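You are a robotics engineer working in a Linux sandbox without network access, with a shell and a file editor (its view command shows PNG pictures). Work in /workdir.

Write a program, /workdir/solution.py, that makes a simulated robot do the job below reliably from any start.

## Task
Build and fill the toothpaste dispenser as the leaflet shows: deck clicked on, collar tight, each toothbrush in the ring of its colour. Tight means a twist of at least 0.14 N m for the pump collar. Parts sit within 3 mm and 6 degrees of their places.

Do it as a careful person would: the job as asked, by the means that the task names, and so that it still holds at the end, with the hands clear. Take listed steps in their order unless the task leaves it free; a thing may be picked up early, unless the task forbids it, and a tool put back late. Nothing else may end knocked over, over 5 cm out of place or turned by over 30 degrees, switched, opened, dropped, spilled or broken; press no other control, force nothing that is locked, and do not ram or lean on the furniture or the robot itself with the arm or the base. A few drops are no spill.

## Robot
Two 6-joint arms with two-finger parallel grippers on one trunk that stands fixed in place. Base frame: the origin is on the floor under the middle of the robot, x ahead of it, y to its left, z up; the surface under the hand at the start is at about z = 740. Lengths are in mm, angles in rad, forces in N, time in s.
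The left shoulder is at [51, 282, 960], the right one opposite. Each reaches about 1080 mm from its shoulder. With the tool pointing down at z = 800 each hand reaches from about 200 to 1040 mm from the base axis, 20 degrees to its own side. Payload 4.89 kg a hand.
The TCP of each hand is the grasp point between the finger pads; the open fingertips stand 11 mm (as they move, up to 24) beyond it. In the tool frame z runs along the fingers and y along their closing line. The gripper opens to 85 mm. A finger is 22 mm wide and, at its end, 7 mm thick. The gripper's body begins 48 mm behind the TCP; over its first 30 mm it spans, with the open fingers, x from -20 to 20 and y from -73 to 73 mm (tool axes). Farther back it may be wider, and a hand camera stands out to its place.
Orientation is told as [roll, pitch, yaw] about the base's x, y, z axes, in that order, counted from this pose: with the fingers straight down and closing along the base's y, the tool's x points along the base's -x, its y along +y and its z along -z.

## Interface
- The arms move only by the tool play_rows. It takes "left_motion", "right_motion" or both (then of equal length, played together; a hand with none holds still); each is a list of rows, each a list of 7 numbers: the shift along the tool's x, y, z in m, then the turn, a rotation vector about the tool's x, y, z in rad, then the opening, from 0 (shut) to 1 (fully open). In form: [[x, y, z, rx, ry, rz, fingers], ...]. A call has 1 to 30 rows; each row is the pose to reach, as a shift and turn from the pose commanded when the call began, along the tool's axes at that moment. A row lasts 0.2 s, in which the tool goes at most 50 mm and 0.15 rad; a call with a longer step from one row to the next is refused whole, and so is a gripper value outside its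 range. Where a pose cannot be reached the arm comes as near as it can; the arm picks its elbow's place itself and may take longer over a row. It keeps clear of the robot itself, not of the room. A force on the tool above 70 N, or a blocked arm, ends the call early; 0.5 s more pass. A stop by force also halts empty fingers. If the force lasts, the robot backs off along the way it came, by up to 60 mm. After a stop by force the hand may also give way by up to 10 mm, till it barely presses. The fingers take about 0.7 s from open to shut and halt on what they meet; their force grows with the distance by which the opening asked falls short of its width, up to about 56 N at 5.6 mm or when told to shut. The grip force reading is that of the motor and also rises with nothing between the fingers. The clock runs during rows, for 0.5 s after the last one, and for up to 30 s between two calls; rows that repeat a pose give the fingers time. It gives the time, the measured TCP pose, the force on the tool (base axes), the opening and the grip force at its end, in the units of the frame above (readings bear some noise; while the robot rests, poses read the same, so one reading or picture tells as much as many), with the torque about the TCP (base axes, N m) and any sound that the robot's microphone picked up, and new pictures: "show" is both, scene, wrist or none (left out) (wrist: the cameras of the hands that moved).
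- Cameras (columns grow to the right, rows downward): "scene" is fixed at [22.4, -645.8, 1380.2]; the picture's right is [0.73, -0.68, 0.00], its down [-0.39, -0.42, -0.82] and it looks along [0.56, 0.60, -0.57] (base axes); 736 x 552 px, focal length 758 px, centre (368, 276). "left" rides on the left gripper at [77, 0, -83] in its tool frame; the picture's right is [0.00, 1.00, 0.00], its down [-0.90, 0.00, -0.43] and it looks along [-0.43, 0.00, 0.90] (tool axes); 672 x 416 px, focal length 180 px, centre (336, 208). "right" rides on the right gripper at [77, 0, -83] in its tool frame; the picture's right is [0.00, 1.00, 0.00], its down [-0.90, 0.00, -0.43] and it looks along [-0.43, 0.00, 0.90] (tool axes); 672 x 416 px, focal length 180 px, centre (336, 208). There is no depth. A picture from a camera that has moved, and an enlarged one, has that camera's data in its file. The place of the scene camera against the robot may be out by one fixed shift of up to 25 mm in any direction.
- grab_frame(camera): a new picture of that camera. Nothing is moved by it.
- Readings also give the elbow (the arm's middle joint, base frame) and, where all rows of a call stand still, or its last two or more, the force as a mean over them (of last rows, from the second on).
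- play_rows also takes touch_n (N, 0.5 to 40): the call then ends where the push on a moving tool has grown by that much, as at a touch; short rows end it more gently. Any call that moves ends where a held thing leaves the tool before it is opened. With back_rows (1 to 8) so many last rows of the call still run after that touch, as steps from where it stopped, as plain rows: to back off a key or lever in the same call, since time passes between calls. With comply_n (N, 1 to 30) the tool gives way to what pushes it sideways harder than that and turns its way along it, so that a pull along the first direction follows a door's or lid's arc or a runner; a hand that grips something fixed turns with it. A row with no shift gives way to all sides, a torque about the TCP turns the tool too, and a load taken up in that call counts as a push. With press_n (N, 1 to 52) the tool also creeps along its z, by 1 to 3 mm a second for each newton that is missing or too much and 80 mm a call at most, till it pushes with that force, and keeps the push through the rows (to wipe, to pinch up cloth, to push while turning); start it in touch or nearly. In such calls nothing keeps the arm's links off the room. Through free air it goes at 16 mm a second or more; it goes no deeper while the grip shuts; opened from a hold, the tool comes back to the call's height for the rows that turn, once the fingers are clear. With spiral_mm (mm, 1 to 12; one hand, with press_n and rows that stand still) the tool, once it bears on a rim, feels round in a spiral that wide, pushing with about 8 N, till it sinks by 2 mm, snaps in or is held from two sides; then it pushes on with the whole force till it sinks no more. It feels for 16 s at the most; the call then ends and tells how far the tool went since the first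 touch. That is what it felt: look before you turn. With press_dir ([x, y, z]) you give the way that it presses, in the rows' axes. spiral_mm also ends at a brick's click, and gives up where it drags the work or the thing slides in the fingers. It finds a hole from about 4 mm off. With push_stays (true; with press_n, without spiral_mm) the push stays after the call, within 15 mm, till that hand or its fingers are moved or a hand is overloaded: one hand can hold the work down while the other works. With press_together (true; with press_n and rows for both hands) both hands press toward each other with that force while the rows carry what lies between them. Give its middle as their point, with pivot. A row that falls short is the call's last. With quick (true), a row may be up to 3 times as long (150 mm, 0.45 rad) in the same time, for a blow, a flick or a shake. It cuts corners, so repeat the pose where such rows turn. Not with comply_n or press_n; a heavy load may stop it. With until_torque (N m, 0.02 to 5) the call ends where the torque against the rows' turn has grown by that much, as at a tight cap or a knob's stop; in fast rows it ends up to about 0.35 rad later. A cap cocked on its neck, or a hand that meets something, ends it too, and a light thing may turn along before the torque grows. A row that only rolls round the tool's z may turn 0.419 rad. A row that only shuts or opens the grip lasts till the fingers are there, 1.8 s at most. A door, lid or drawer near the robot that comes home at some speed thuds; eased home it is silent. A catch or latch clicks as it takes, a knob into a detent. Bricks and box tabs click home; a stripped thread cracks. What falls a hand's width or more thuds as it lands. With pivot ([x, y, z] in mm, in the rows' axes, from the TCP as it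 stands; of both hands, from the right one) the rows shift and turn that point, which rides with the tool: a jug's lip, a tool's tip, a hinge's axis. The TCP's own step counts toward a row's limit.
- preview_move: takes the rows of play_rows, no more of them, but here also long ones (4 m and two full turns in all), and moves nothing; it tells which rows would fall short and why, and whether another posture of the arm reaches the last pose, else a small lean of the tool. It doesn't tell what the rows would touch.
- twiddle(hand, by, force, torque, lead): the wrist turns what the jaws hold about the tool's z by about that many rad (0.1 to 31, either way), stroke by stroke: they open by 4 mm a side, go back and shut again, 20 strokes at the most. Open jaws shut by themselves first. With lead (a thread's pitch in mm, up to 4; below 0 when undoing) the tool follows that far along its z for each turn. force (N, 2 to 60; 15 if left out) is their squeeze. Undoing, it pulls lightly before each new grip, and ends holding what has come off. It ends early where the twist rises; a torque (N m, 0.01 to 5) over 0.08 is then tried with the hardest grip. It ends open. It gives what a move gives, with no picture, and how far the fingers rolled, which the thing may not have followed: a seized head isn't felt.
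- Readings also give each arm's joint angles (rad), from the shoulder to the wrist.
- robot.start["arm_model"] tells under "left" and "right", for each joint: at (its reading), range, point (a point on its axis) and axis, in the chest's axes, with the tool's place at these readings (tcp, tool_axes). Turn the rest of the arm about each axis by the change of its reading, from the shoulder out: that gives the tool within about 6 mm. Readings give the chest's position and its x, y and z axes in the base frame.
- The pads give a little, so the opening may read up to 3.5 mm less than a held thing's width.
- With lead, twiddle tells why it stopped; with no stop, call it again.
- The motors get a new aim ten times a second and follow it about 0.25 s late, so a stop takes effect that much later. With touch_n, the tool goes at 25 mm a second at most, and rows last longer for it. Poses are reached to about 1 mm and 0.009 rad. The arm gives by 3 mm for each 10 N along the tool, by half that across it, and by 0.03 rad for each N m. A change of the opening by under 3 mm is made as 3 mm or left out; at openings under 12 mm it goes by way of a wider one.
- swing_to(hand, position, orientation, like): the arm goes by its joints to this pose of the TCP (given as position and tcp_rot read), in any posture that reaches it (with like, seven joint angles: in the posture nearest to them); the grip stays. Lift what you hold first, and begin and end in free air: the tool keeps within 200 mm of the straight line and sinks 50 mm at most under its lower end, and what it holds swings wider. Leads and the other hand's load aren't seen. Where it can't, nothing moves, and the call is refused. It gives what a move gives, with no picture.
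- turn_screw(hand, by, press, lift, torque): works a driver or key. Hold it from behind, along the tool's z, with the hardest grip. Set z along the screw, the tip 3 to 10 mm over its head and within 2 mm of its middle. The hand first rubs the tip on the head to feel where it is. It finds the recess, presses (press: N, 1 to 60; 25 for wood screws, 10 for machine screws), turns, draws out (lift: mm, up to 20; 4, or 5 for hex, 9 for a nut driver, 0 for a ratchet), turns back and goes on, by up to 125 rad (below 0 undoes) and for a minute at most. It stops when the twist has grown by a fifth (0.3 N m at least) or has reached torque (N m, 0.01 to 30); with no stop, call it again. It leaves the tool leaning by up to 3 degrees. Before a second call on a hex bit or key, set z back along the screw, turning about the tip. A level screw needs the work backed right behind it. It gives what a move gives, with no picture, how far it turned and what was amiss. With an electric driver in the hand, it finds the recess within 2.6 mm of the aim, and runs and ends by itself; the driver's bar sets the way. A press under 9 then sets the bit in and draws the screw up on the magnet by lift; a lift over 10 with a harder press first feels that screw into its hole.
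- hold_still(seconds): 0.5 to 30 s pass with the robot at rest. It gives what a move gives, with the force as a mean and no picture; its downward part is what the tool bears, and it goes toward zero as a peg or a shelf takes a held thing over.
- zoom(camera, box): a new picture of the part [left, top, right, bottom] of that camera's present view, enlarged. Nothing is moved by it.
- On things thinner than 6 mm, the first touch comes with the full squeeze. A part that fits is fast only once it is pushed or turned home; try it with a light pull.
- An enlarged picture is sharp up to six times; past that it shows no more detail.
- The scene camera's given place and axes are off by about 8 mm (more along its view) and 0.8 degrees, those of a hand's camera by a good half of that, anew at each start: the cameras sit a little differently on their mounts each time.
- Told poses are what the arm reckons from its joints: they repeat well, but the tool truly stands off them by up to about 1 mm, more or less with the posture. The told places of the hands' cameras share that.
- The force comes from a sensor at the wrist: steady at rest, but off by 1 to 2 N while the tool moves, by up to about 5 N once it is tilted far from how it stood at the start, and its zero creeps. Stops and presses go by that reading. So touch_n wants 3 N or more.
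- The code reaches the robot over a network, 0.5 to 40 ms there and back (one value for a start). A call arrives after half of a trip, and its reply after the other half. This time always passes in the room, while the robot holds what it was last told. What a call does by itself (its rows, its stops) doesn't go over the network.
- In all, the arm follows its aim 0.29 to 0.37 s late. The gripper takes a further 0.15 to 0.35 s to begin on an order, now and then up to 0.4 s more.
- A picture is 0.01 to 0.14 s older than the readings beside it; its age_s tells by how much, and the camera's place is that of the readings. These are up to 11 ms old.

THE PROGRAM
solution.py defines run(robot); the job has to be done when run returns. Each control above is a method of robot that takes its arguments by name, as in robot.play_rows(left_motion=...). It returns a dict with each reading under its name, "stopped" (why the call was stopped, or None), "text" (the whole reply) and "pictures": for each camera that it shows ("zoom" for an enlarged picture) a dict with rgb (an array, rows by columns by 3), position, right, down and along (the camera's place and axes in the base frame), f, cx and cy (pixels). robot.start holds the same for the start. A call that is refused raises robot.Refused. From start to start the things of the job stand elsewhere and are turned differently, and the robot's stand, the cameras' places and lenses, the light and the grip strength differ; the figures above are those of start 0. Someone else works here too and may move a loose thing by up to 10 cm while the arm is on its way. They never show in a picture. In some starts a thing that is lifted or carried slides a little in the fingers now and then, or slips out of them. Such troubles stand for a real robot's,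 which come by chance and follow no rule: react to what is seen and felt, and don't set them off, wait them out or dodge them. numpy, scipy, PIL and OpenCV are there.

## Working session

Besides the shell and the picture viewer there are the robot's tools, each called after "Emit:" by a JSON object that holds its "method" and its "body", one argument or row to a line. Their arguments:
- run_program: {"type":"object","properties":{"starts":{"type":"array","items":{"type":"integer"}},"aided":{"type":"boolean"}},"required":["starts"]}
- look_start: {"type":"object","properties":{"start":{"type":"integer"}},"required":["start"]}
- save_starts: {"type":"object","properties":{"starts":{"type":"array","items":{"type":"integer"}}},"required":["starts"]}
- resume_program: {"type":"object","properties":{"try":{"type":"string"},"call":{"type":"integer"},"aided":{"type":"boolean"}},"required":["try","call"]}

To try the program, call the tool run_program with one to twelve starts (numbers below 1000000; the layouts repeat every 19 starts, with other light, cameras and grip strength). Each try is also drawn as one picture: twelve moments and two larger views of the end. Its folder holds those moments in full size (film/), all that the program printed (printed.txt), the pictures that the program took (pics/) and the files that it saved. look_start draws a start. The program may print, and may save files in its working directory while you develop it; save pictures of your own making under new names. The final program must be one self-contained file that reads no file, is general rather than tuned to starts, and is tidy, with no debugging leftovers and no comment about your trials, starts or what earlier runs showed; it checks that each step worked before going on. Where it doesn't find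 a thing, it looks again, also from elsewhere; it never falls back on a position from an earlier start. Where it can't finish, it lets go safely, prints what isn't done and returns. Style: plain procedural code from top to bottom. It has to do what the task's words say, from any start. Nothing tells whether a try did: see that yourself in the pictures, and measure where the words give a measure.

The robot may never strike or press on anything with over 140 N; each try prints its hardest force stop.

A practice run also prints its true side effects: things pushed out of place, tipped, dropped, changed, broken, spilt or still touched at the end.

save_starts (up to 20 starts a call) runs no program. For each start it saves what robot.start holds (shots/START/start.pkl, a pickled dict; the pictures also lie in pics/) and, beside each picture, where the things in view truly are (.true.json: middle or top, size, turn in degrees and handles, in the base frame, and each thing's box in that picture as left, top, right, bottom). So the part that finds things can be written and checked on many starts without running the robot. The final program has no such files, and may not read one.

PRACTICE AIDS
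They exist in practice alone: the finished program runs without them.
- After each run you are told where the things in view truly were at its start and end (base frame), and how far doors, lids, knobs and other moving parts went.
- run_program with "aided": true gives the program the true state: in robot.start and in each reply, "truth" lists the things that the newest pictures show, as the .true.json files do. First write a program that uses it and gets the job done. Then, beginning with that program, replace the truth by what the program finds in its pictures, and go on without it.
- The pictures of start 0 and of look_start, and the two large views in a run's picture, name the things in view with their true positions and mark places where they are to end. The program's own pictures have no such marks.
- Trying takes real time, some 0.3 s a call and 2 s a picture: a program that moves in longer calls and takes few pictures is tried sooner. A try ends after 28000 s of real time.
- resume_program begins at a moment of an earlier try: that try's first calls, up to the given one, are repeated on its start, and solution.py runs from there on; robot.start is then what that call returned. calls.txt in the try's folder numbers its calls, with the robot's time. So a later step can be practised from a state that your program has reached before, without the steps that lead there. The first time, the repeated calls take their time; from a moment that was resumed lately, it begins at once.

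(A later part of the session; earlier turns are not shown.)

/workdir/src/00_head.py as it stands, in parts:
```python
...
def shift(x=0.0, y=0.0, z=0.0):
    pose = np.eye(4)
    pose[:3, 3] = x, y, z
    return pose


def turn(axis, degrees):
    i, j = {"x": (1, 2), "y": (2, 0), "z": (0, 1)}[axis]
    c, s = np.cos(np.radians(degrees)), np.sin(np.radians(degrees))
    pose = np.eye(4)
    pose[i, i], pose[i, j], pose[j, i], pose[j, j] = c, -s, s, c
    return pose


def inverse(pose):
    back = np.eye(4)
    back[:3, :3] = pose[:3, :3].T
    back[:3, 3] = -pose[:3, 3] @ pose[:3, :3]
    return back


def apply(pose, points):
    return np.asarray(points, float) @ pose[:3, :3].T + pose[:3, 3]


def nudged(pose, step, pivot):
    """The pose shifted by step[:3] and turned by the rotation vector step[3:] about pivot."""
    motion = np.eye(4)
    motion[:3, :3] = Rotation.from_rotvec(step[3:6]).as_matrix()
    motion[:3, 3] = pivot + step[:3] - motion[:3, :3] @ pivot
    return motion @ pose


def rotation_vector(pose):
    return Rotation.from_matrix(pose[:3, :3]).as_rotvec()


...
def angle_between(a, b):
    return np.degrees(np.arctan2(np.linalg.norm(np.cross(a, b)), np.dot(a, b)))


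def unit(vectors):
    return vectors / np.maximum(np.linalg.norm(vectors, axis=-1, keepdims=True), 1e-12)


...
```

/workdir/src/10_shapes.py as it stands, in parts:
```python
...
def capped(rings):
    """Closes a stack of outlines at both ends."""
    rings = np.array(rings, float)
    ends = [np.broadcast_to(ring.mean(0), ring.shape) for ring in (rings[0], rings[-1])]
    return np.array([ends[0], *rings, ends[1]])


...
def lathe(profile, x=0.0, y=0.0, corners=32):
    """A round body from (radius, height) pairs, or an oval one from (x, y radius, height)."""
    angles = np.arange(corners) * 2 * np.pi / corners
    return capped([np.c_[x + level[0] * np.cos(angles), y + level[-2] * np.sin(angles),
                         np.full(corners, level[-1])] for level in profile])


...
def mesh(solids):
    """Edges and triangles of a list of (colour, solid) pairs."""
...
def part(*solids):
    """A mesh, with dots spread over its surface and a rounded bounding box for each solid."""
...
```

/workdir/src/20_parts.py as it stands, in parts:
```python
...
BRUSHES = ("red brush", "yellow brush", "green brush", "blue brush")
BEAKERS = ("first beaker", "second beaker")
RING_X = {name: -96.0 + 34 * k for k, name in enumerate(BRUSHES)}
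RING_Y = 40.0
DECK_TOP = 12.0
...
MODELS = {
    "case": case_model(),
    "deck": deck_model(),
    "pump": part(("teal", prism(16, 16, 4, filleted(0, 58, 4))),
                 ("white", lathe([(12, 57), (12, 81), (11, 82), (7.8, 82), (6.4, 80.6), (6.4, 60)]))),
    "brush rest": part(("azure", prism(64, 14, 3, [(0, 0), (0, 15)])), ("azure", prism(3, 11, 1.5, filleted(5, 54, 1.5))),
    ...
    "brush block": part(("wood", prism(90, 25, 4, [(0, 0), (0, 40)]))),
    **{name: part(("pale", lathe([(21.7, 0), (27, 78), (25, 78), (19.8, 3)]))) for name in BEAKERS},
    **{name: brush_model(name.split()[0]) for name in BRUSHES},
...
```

View /workdir/tmp/o.png

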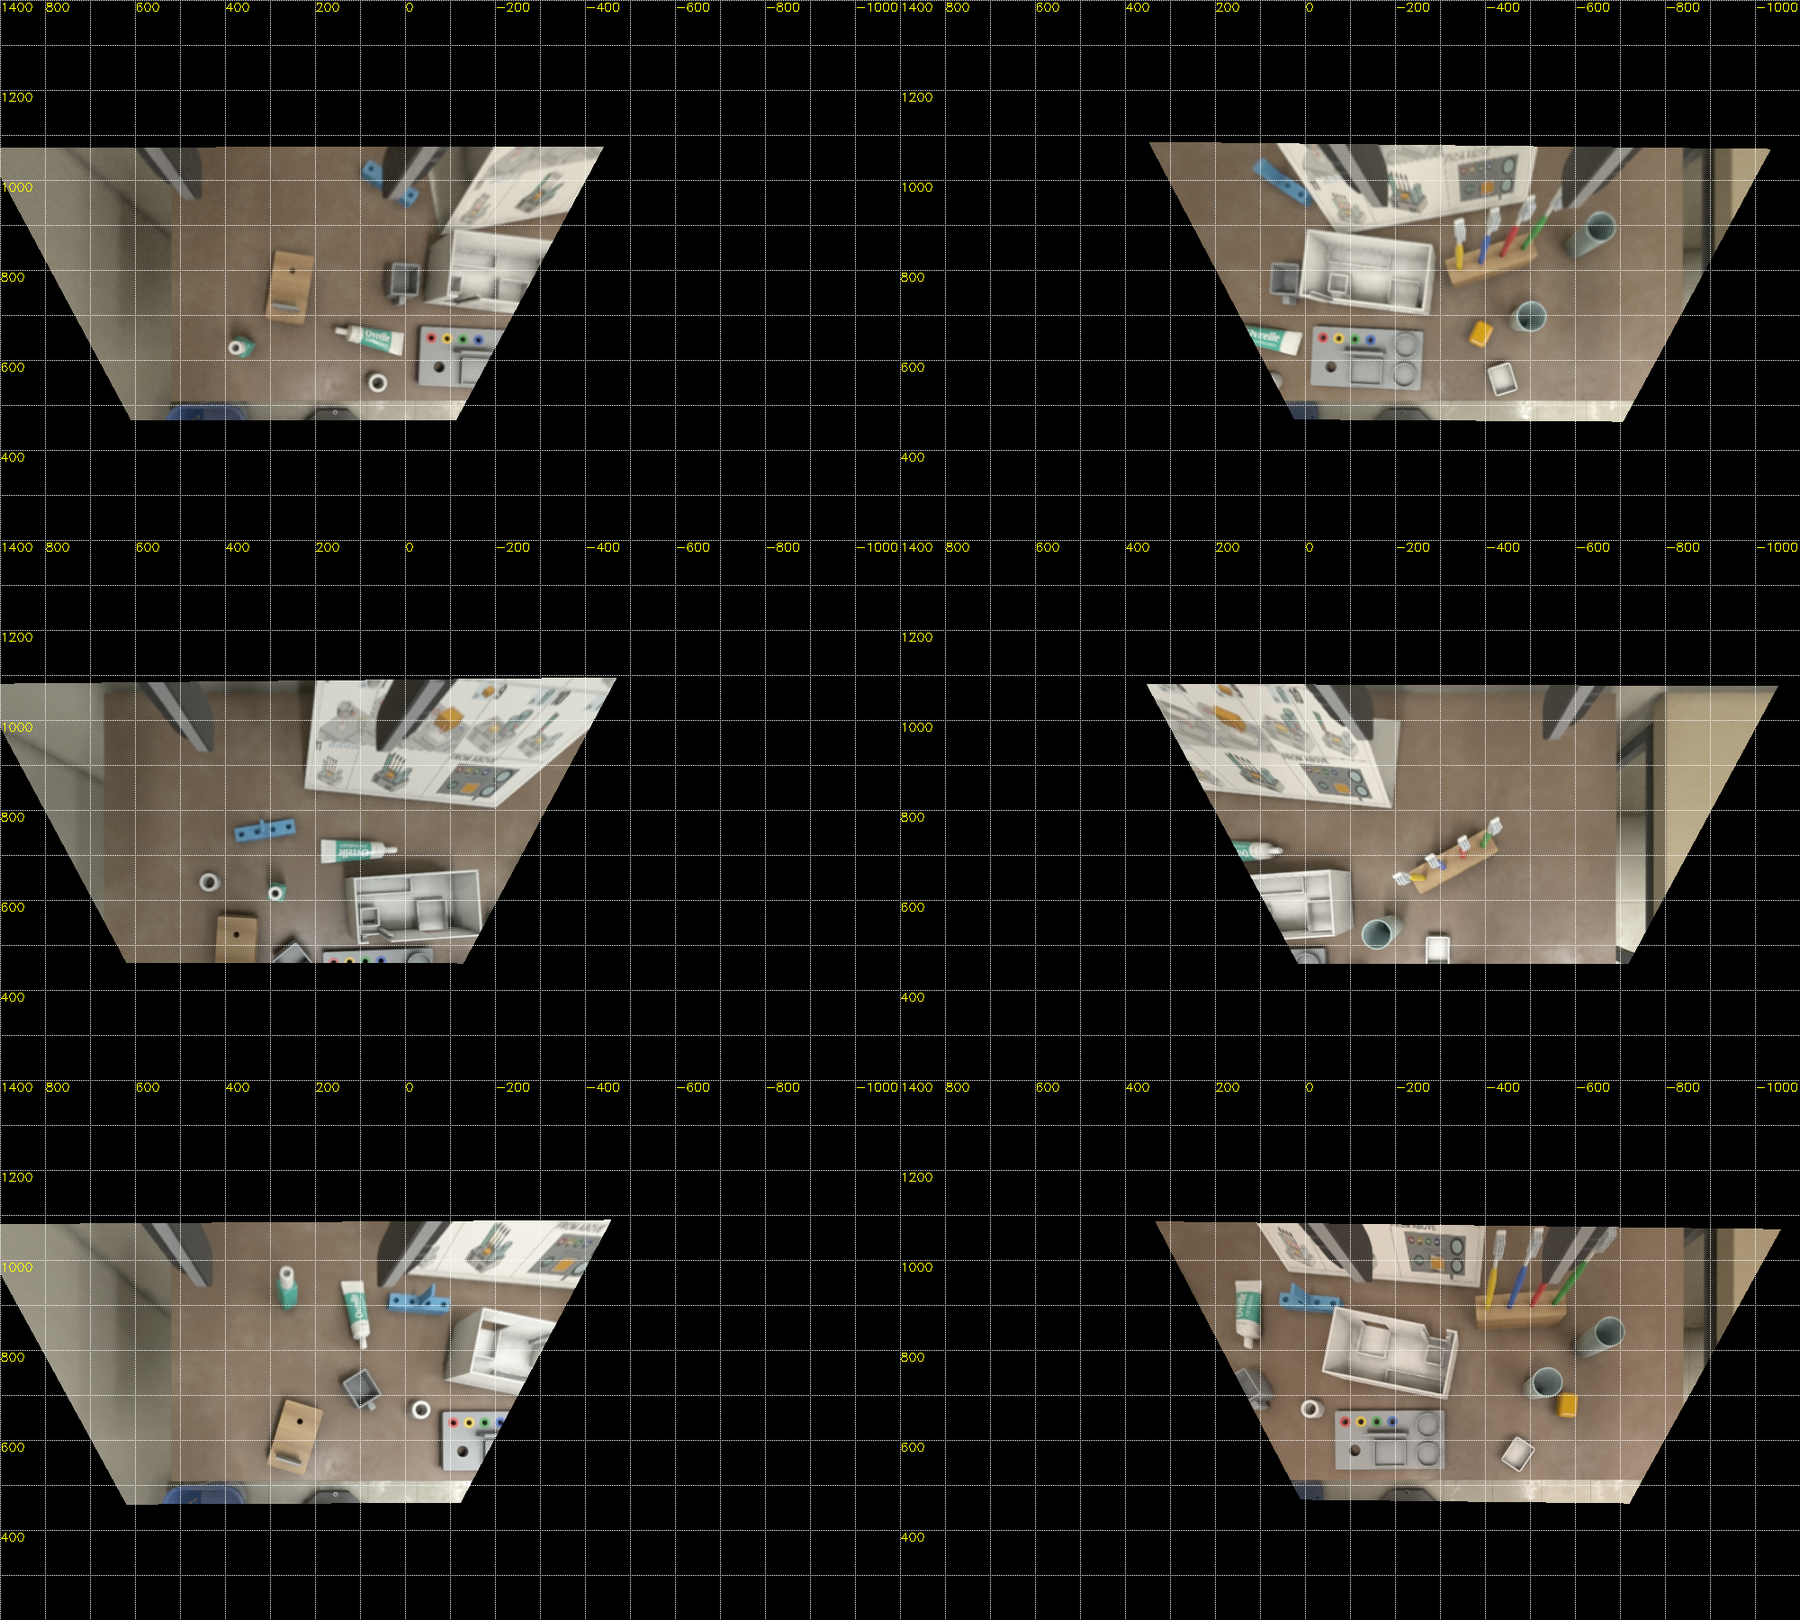

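```bash
cd /workdir && sed -i '/# DEBUG/d' src/40_camera.py && python3 - <<'E'
s=open('src/20_parts.py').read()
s=s.replace('''    **{name: part(("pale"''','''    "leaflet": part(("paper", capped([box(-210, 210, 0.466 * z, 0.466 * z + 2, z, z)[1] for z in range(0, 267, 19)])),
                    ("any", box(-210, 210, 3, 190, 0, 2))),
    **{name: part(("pale"''')
open('src/20_parts.py','w').write(s)
E
cat > src/50_arm.py <<'E'

# ---------------------------------------------------------------- the arms and their grippers

UPPER_ARM, FOREARM, WRIST_ASIDE, WRIST_LINK, HAND_LENGTH = 425.0, 392.0, 134.0, 100.0, 242.0
OPEN = 85.0


def shoulder(hand):
    return np.array([60.0, 420.0 * SIDE[hand], 960.0])


def joints(hand, tool):
    """The six joint angles for a tool pose, elbow up, or None if it is out of reach."""
    side, pointing = SIDE[hand], tool[:3, 2]
    wrist = tool[:3, 3] - HAND_LENGTH * pointing - shoulder(hand)
    if wrist[0] < 150 or np.hypot(*wrist[:2]) < 220 or pointing[2] > -0.45:
        return None
    bearing = np.arctan2(wrist[1], wrist[0]) + side * np.arcsin(WRIST_ASIDE / np.hypot(*wrist[:2]))
    outward, aside = turn("z", np.degrees(bearing))[:3, :2].T
    link = unit(np.cross(pointing, aside))
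    end = wrist - WRIST_LINK * link
    out, up = end @ outward, end[2]
    stretch = (out ** 2 + up ** 2 - UPPER_ARM ** 2 - FOREARM ** 2) / (2 * UPPER_ARM * FOREARM)
    roll = side * np.arctan2(np.cross(link, tool[:3, 0]) @ pointing, -link @ tool[:3, 0])
    if stretch > 0.97 or abs(roll) > 3.0:
        return None
    elbow = np.arccos(stretch)
    lift = np.arctan2(out, up) - np.arctan2(FOREARM * np.sin(elbow), UPPER_ARM + FOREARM * stretch)
    return np.array([bearing, lift, elbow, np.arctan2(link @ outward, link[2]), np.arccos(-side * pointing @ aside), roll])


def posture(hand, angles):
    """The tool pose for the joint angles, and the arm's line from the elbow to the wrist."""
    side = SIDE[hand]
    bearing, lift, elbow, pitch, swing, roll = angles
    outward, aside = turn("z", np.degrees(bearing))[:3, :2].T
    upper, fore, link = (outward * np.sin(a) + UP * np.cos(a) for a in (lift, lift + elbow, pitch))
    pointing = -side * np.cos(swing) * aside + np.sin(swing) * np.cross(aside, link)
    across = np.cross(pointing, link) * np.sin(side * roll) - link * np.cos(roll)
    chain = shoulder(hand) + np.cumsum([UPPER_ARM * upper, FOREARM * fore, -side * WRIST_ASIDE * aside,
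                                        WRIST_LINK * link], axis=0)
    tool = shift(*(chain[-1] + HAND_LENGTH * pointing))
    tool[:3, :3] = np.c_[across, np.cross(pointing, across), pointing]
    return tool, chain


def fingertip(opening):
    """How far the fingertips stand beyond the TCP."""
    return np.sqrt(57.15 ** 2 - (opening / 2 - 5.5) ** 2) - 32.5


def gripper_boxes(opening):
    half, tip = opening / 2, fingertip(opening)
    finger = [(11, half, half + 7, tip - 38, tip), (11, half + 7, half + 14, tip - 38, tip - 6),
              (17, half, half + 32, tip - 60, tip - 33), (20, 8, 55 + 18 * opening / OPEN, -90, tip - 60)]
    body = [(-20, 20, -42, 42, -98, -48), (-40, 40, -40, 40, -200, -96), (-54, -30, -17, 17, -122, -78),
            (40, 66, -14, 14, -142, -110), (64, 100, -16, 16, -120, -80)]
    return [(-x, x, *sorted((side * y0, side * y1)), z0, z1) for x, y0, y1, z0, z1 in finger for side in (-1, 1)] + body


@functools.cache
def gripper_model(opening):
    """What a wrist camera sees of its own gripper, a little enlarged."""
    return mesh([("black", box(*np.add(limits, [-1.5, 1.5, -0.7, 0.7, 0, 1.5]))) for limits in gripper_boxes(opening)[:9]])


@functools.cache
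def gripper_dots(opening):
    dots = []
    for limits in np.reshape(gripper_boxes(opening), (-1, 3, 2)):
        spacing = 4 if limits[2, 1] > -30 else 9
        lines = [np.linspace(low, high, int((high - low) / spacing) + 2) for low, high in limits]
        grid = np.stack(np.meshgrid(*lines), axis=-1).reshape(-1, 3)
        dots.append(grid[np.isclose(grid[:, :, None], limits).any((1, 2))])
    return np.concatenate(dots)


def arm_dots(hand, angles):
    """Dots on the underside of the forearm and the wrist."""
    chain = posture(hand, angles)[1]
    middles = np.concatenate([np.linspace(a, b, 8) for a, b in itertools.pairwise(chain)])
    bowl = lathe([(0, -65), (32, -56), (56, -32), (65, 0)], corners=10).reshape(-1, 3)
    return (middles[:, None] + bowl).reshape(-1, 3)


def tool_pose(job, hand):
    pose = shift(*job["reading"][hand + "_position"])
    pose[:3, :3] = Rotation.from_euler("xyz", job["reading"][hand + "_tcp_rot"]).as_matrix()
    return pose @ DOWN


def line(start, end, pace=40.0):
    """Poses along the straight way between two poses, at most pace apart."""
    step = np.r_[end[:3, 3] - start[:3, 3], rotation_vector(end @ inverse(start))]
    count = int(max(np.linalg.norm(step[:3]) / pace, np.linalg.norm(step[3:]) / 0.13)) + 1
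    return [nudged(start, step * k / count, start[:3, 3]) for k in range(1, count + 1)]


def play(job, hand, poses, **options):
    """Sends a hand through the poses, one a row. Tells whether it came to the end."""
    for batch in itertools.batched(poses, 22):
        steps = [inverse(job["aim"][hand]) @ pose for pose in batch]
        rows = [np.r_[step[:3, 3] / 1000, rotation_vector(step), job["opening"][hand] / OPEN].tolist() for step in steps]
        job["reading"] = job["robot"].play_rows(**{hand + "_motion": rows}, **options)
        reached = tool_pose(job, hand)
        if job["reading"]["stopped"] or np.linalg.norm((reached - batch[-1])[:3, 3]) > 6:
            job["aim"][hand] = reached
            return False
        job["aim"][hand] = batch[-1]
    return True


def move(job, hand, goal, pace=40.0, **options):
    return play(job, hand, line(job["aim"][hand], goal, pace) + [goal], **options)


def rise(job, hand, height, pace=20.0):
    return move(job, hand, shift(z=height) @ job["aim"][hand], pace)


def set_fingers(job, hand, opening):
    """Opens or shuts the fingers. Gives the opening that they then read."""
    job["opening"][hand] = float(np.clip(opening, 0, OPEN))
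    play(job, hand, [job["aim"][hand]] * 3)
    return job["reading"][hand + "_gripper_width"]


def settle(job, hand, goal, spot):
    """Goes to a pose and trims it until a spot that rides with the tool is where it should be."""
    move(job, hand, goal, 10)
    for _ in range(4):
        miss = apply(goal, spot) - apply(tool_pose(job, hand), spot)
        if np.hypot(*miss[:2]) < 0.3 and abs(miss[2]) < 0.4 or np.linalg.norm(miss) > 3:
            return
        play(job, hand, [shift(*(0.6 * miss)) @ job["aim"][hand]] * 2)

E
cat > src/60_plan.py <<'E'

# ---------------------------------------------------------------- room to move

MAP_CORNER = np.array([100.0, -1050.0])
MAP_SIZE = np.array([1250, 1950])
MARGINS = (1, 3, 7, 14)
PARKED = {hand: shift(300, 430 * SIDE[hand], 1080) @ DOWN for hand in HANDS}


def map_cells(points):
    return np.clip(np.rint(points[..., :2] - MAP_CORNER), 0, MAP_SIZE - 1).astype(np.int32)


def height_maps(job, without=None):
    """The height of what stands on the table, mm by mm, once for each margin around the things."""
    faces = np.concatenate([apply(pose, MODELS[name]["faces"]) for name, pose in job["poses"].items() if name != without]
                           or [np.zeros((0, 3, 3))])
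    tops, cells = faces[:, :, 2].max(1), map_cells(faces)
    heights = np.full(MAP_SIZE[::-1], TABLE, np.float32)
    for k in np.argsort(tops):
        cv2.fillConvexPoly(heights, cells[k], max(float(tops[k]), TABLE))
    maps = []
    for margin in range(1, MARGINS[-1] + 1):
        heights = cv2.dilate(heights, cv2.getStructuringElement((cv2.MORPH_RECT, cv2.MORPH_CROSS)[margin % 2], (3, 3)))
        if margin in MARGINS:
            maps.append(heights)
    return np.dstack(maps)


def headroom(maps, points):
    """How far the points stay above everything, for each margin."""
    cells = map_cells(points)
    return (points[:, 2:] - maps[cells[:, 1], cells[:, 0]]).min(0)


def stance_cost(maps, hand, tool, openings):
    """How awkward and how cramped a tool pose is; infinite if it cannot be taken."""
    angles = joints(hand, tool)
    if angles is None or abs(angles[5]) > 2.9:
        return np.inf
    dots = np.concatenate([arm_dots(hand, angles), *[apply(tool, gripper_dots(round(width))) for width in openings]])
    cramped = (np.inf, 4, 1.2, 0.3, 0)[(headroom(maps, dots) > 1).sum()]
    return cramped + (angle_between(tool[:3, 2], -UP) / 30) ** 2 + 6 * max(0.65 - angles[2], 0) + 0.1 * abs(angles[5])


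def raised(hand, tool, height):
    """The tool pose lifted to at least a height, and drawn back if it is out of reach there."""
    lifted = shift(z=max(height - tool[2, 3], 0)) @ tool
    back = unit((shoulder(hand) - tool[:3, 3]) * (1, 1, 0))
    options = (shift(*(back * distance)) @ lifted for distance in range(0, 200, 10))
    return next((pose for pose in options if joints(hand, pose) is not None), None)


def swing(hand, start, end):
    """Poses along the way on which all joints turn evenly."""
    first, last = joints(hand, start), joints(hand, end)
    rough = [posture(hand, angles)[0] for angles in np.linspace(first, last, 5)]
    count = 4 * max(len(line(a, b)) for a, b in itertools.pairwise(rough))
    shares = np.r_[0.4, np.arange(1, count), count - 0.4, count] / count
    return [posture(hand, first + share * (last - first))[0] for share in shares]


def route(job, hand, goal):
    """Poses that lead up, across and down to the goal, clear of everything, or None."""
    name, grip = job["held"][hand] or (None, None)
    maps, start = height_maps(job, name), job["aim"][hand]
    dots = gripper_dots(round(job["opening"][hand]))
    if name:
        dots = np.r_[dots, apply(grip, MODELS[name]["dots"])]

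    def room(tool):
        angles = joints(hand, tool)
        return np.full(len(MARGINS), -np.inf) if angles is None else headroom(maps, np.r_[apply(tool, dots), arm_dots(hand, angles)])

    for height in np.arange(min(start[2, 3], goal[2, 3]), 1250, 20):
        a, b = raised(hand, start, height), raised(hand, goal, height)
        if a is None or b is None:
            return None
        up, across, down = line(start, a, 25), swing(hand, a, b), line(b, goal, 25)
        if (all(room(tool)[-1] > 15 for tool in [a] + across)
                and all(room(tool)[-1] > 10 for p, q in itertools.pairwise(across) for tool in line(p, q, 15)[:-1])
                and all(room(tool)[0] >= min(room(end)[0] - 1, 0) for end, leg in ((start, up), (goal, down)) for tool in leg)):
            return up + across + down
    return None


def travel(job, hand, goal):
    """Parks the other arm and brings this one to the goal. Tells whether it got there."""
    other = OTHER[hand]
    if goal is not PARKED[hand] and not np.allclose(job["aim"][other], PARKED[other]):
        if not travel(job, other, PARKED[other]):
            return False
    poses = route(job, hand, goal)
    return poses is not None and play(job, hand, poses + [goal] * 2)


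# ---------------------------------------------------------------- where parts are held and where they go

def grasps(spot, width, depth, yaws, leans, squeeze=8.0, drop=0.0, cost=0.0):
    """Ways to hold a part about a spot, with the fingertips depth beyond it.

    At yaw 0 the fingers close along the part's y. The part is let go drop short of its seat.
    """
    return [{"tool": shift(*spot) @ turn("z", yaw) @ turn("y", lean) @ DOWN @ turn("z", flip) @ shift(z=depth - fingertip(width)),
             "width": width, "squeeze": squeeze, "drop": drop, "cost": cost}
            for yaw in yaws for lean in leans for flip in (0, 180)]


LEANS = (0, -12, 12, -25, 25)
ALL_ROUND = range(0, 180, 30)
GRASPS = {
    "pump": grasps((0, 0, 50), 32, 10, (0, 90), LEANS) + grasps((0, 0, 73), 24, 8, ALL_ROUND, LEANS, cost=4),
    "brush rest": grasps((0, 0, 43), 6, 11, (90,), (*LEANS, -38, 38)) + grasps((0, 0, 43), 22, 11, (0,), (*LEANS, -38, 38), cost=2),
    "paddle": grasps((0, 0, 51), 4.4, 7, (0,), (0, -10, 10), drop=9),
    "drawer": (grasps((0, -52, 15), 14, 8, (90,), (0,)) + grasps((0, -47, 15), 14, 7, (90,), (-15, -30), cost=-0.5)
               + grasps((0, -47, 15), 14, 7, (90,), (10, 20), drop=26, cost=3)),
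    "deck": grasps((-3, 13, 26), 6, 6.5, (0,), (0,)),
    "collar": grasps((0, 0, 9), 38, 6, ALL_ROUND, (0,)) + grasps((0, 0, 11), 38, 4, ALL_ROUND, LEANS[1:], cost=2),
    "soap holder": grasps((0, 0, 12), 62, 6, (90,), (0,), drop=2) + grasps((0, 0, 12), 62, 5, (90,), LEANS[1:], drop=5, cost=1),
    "soap": grasps((0, 0, 16), 38, 6, (0,), (0,), drop=4.5) + grasps((0, 0, 16), 52, 6, (90,), (0,), drop=4.5),
    "tube": grasps((0, 0, 50), 35.4, 7, (90,), (-55, -45, -35, 35, 45, 55), squeeze=3),
    **{name: grasps((0, 0, 72), 54, 10, ALL_ROUND, LEANS, squeeze=3) for name in BEAKERS},
    **{name: grasps((0, 0, 171), 12, 11, (90,), (*LEANS, -38, 38)) for name in BRUSHES},
}


def seat(parent, spot, depth, yaws, way=UP):
    """Where a part sits on its parent, how far along the way it is free of it, and how it may be turned."""
    return {"parent": parent, "poses": [shift(*spot) @ turn("z", yaw) for yaw in yaws], "depth": depth, "way": np.array(way)}


ANY_TURN = range(0, 360, 15)
SEATS = {
    "pump": seat("case", (-76, -22, 4), 18, (0, 90, 180, 270)),
    "brush rest": seat("case", (-45, 40, 4), 8, (0, 180)),
    "paddle": seat("case", (-76, -56.05, 4), 58, (0,)),
    "drawer": seat("case", (60, -31, 4), 64, (0,), (0, -1, 0)),
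    "deck": seat("case", (0, 0, 56), 30, (0,)),
    "collar": seat("pump", (0, 0, 64), 18, ANY_TURN),
    "soap holder": seat("deck", (2, -28, DECK_TOP), 6, (0, 180)),
    "soap": seat("soap holder", (0, 0, 3), 13, (0, 180)),
    **{name: seat("deck", (84, y, DECK_TOP), 7, ANY_TURN) for name, y in zip(BEAKERS, (31, -31))},
    "tube": seat("pump", (0, 0, 59), 23, (0, 180)),
    **{name: seat("deck", (x, RING_Y, -50), 62, (0,)) for name, x in RING_X.items()},
}

E
grep -rhoE '"(mark|goal|place|end)[a-z_]*"' shots/0/pics/*.json start0/pics/*.json | sort | uniq -c; python3 - <<'E'
from PIL import Image
im=Image.open('/workdir/tmp/leaf.png');print(im.size)
im.resize((1600,int(1600*im.height/im.width))).save('/workdir/tmp/o.png')
E
```

```text
(2208, 1656)
```

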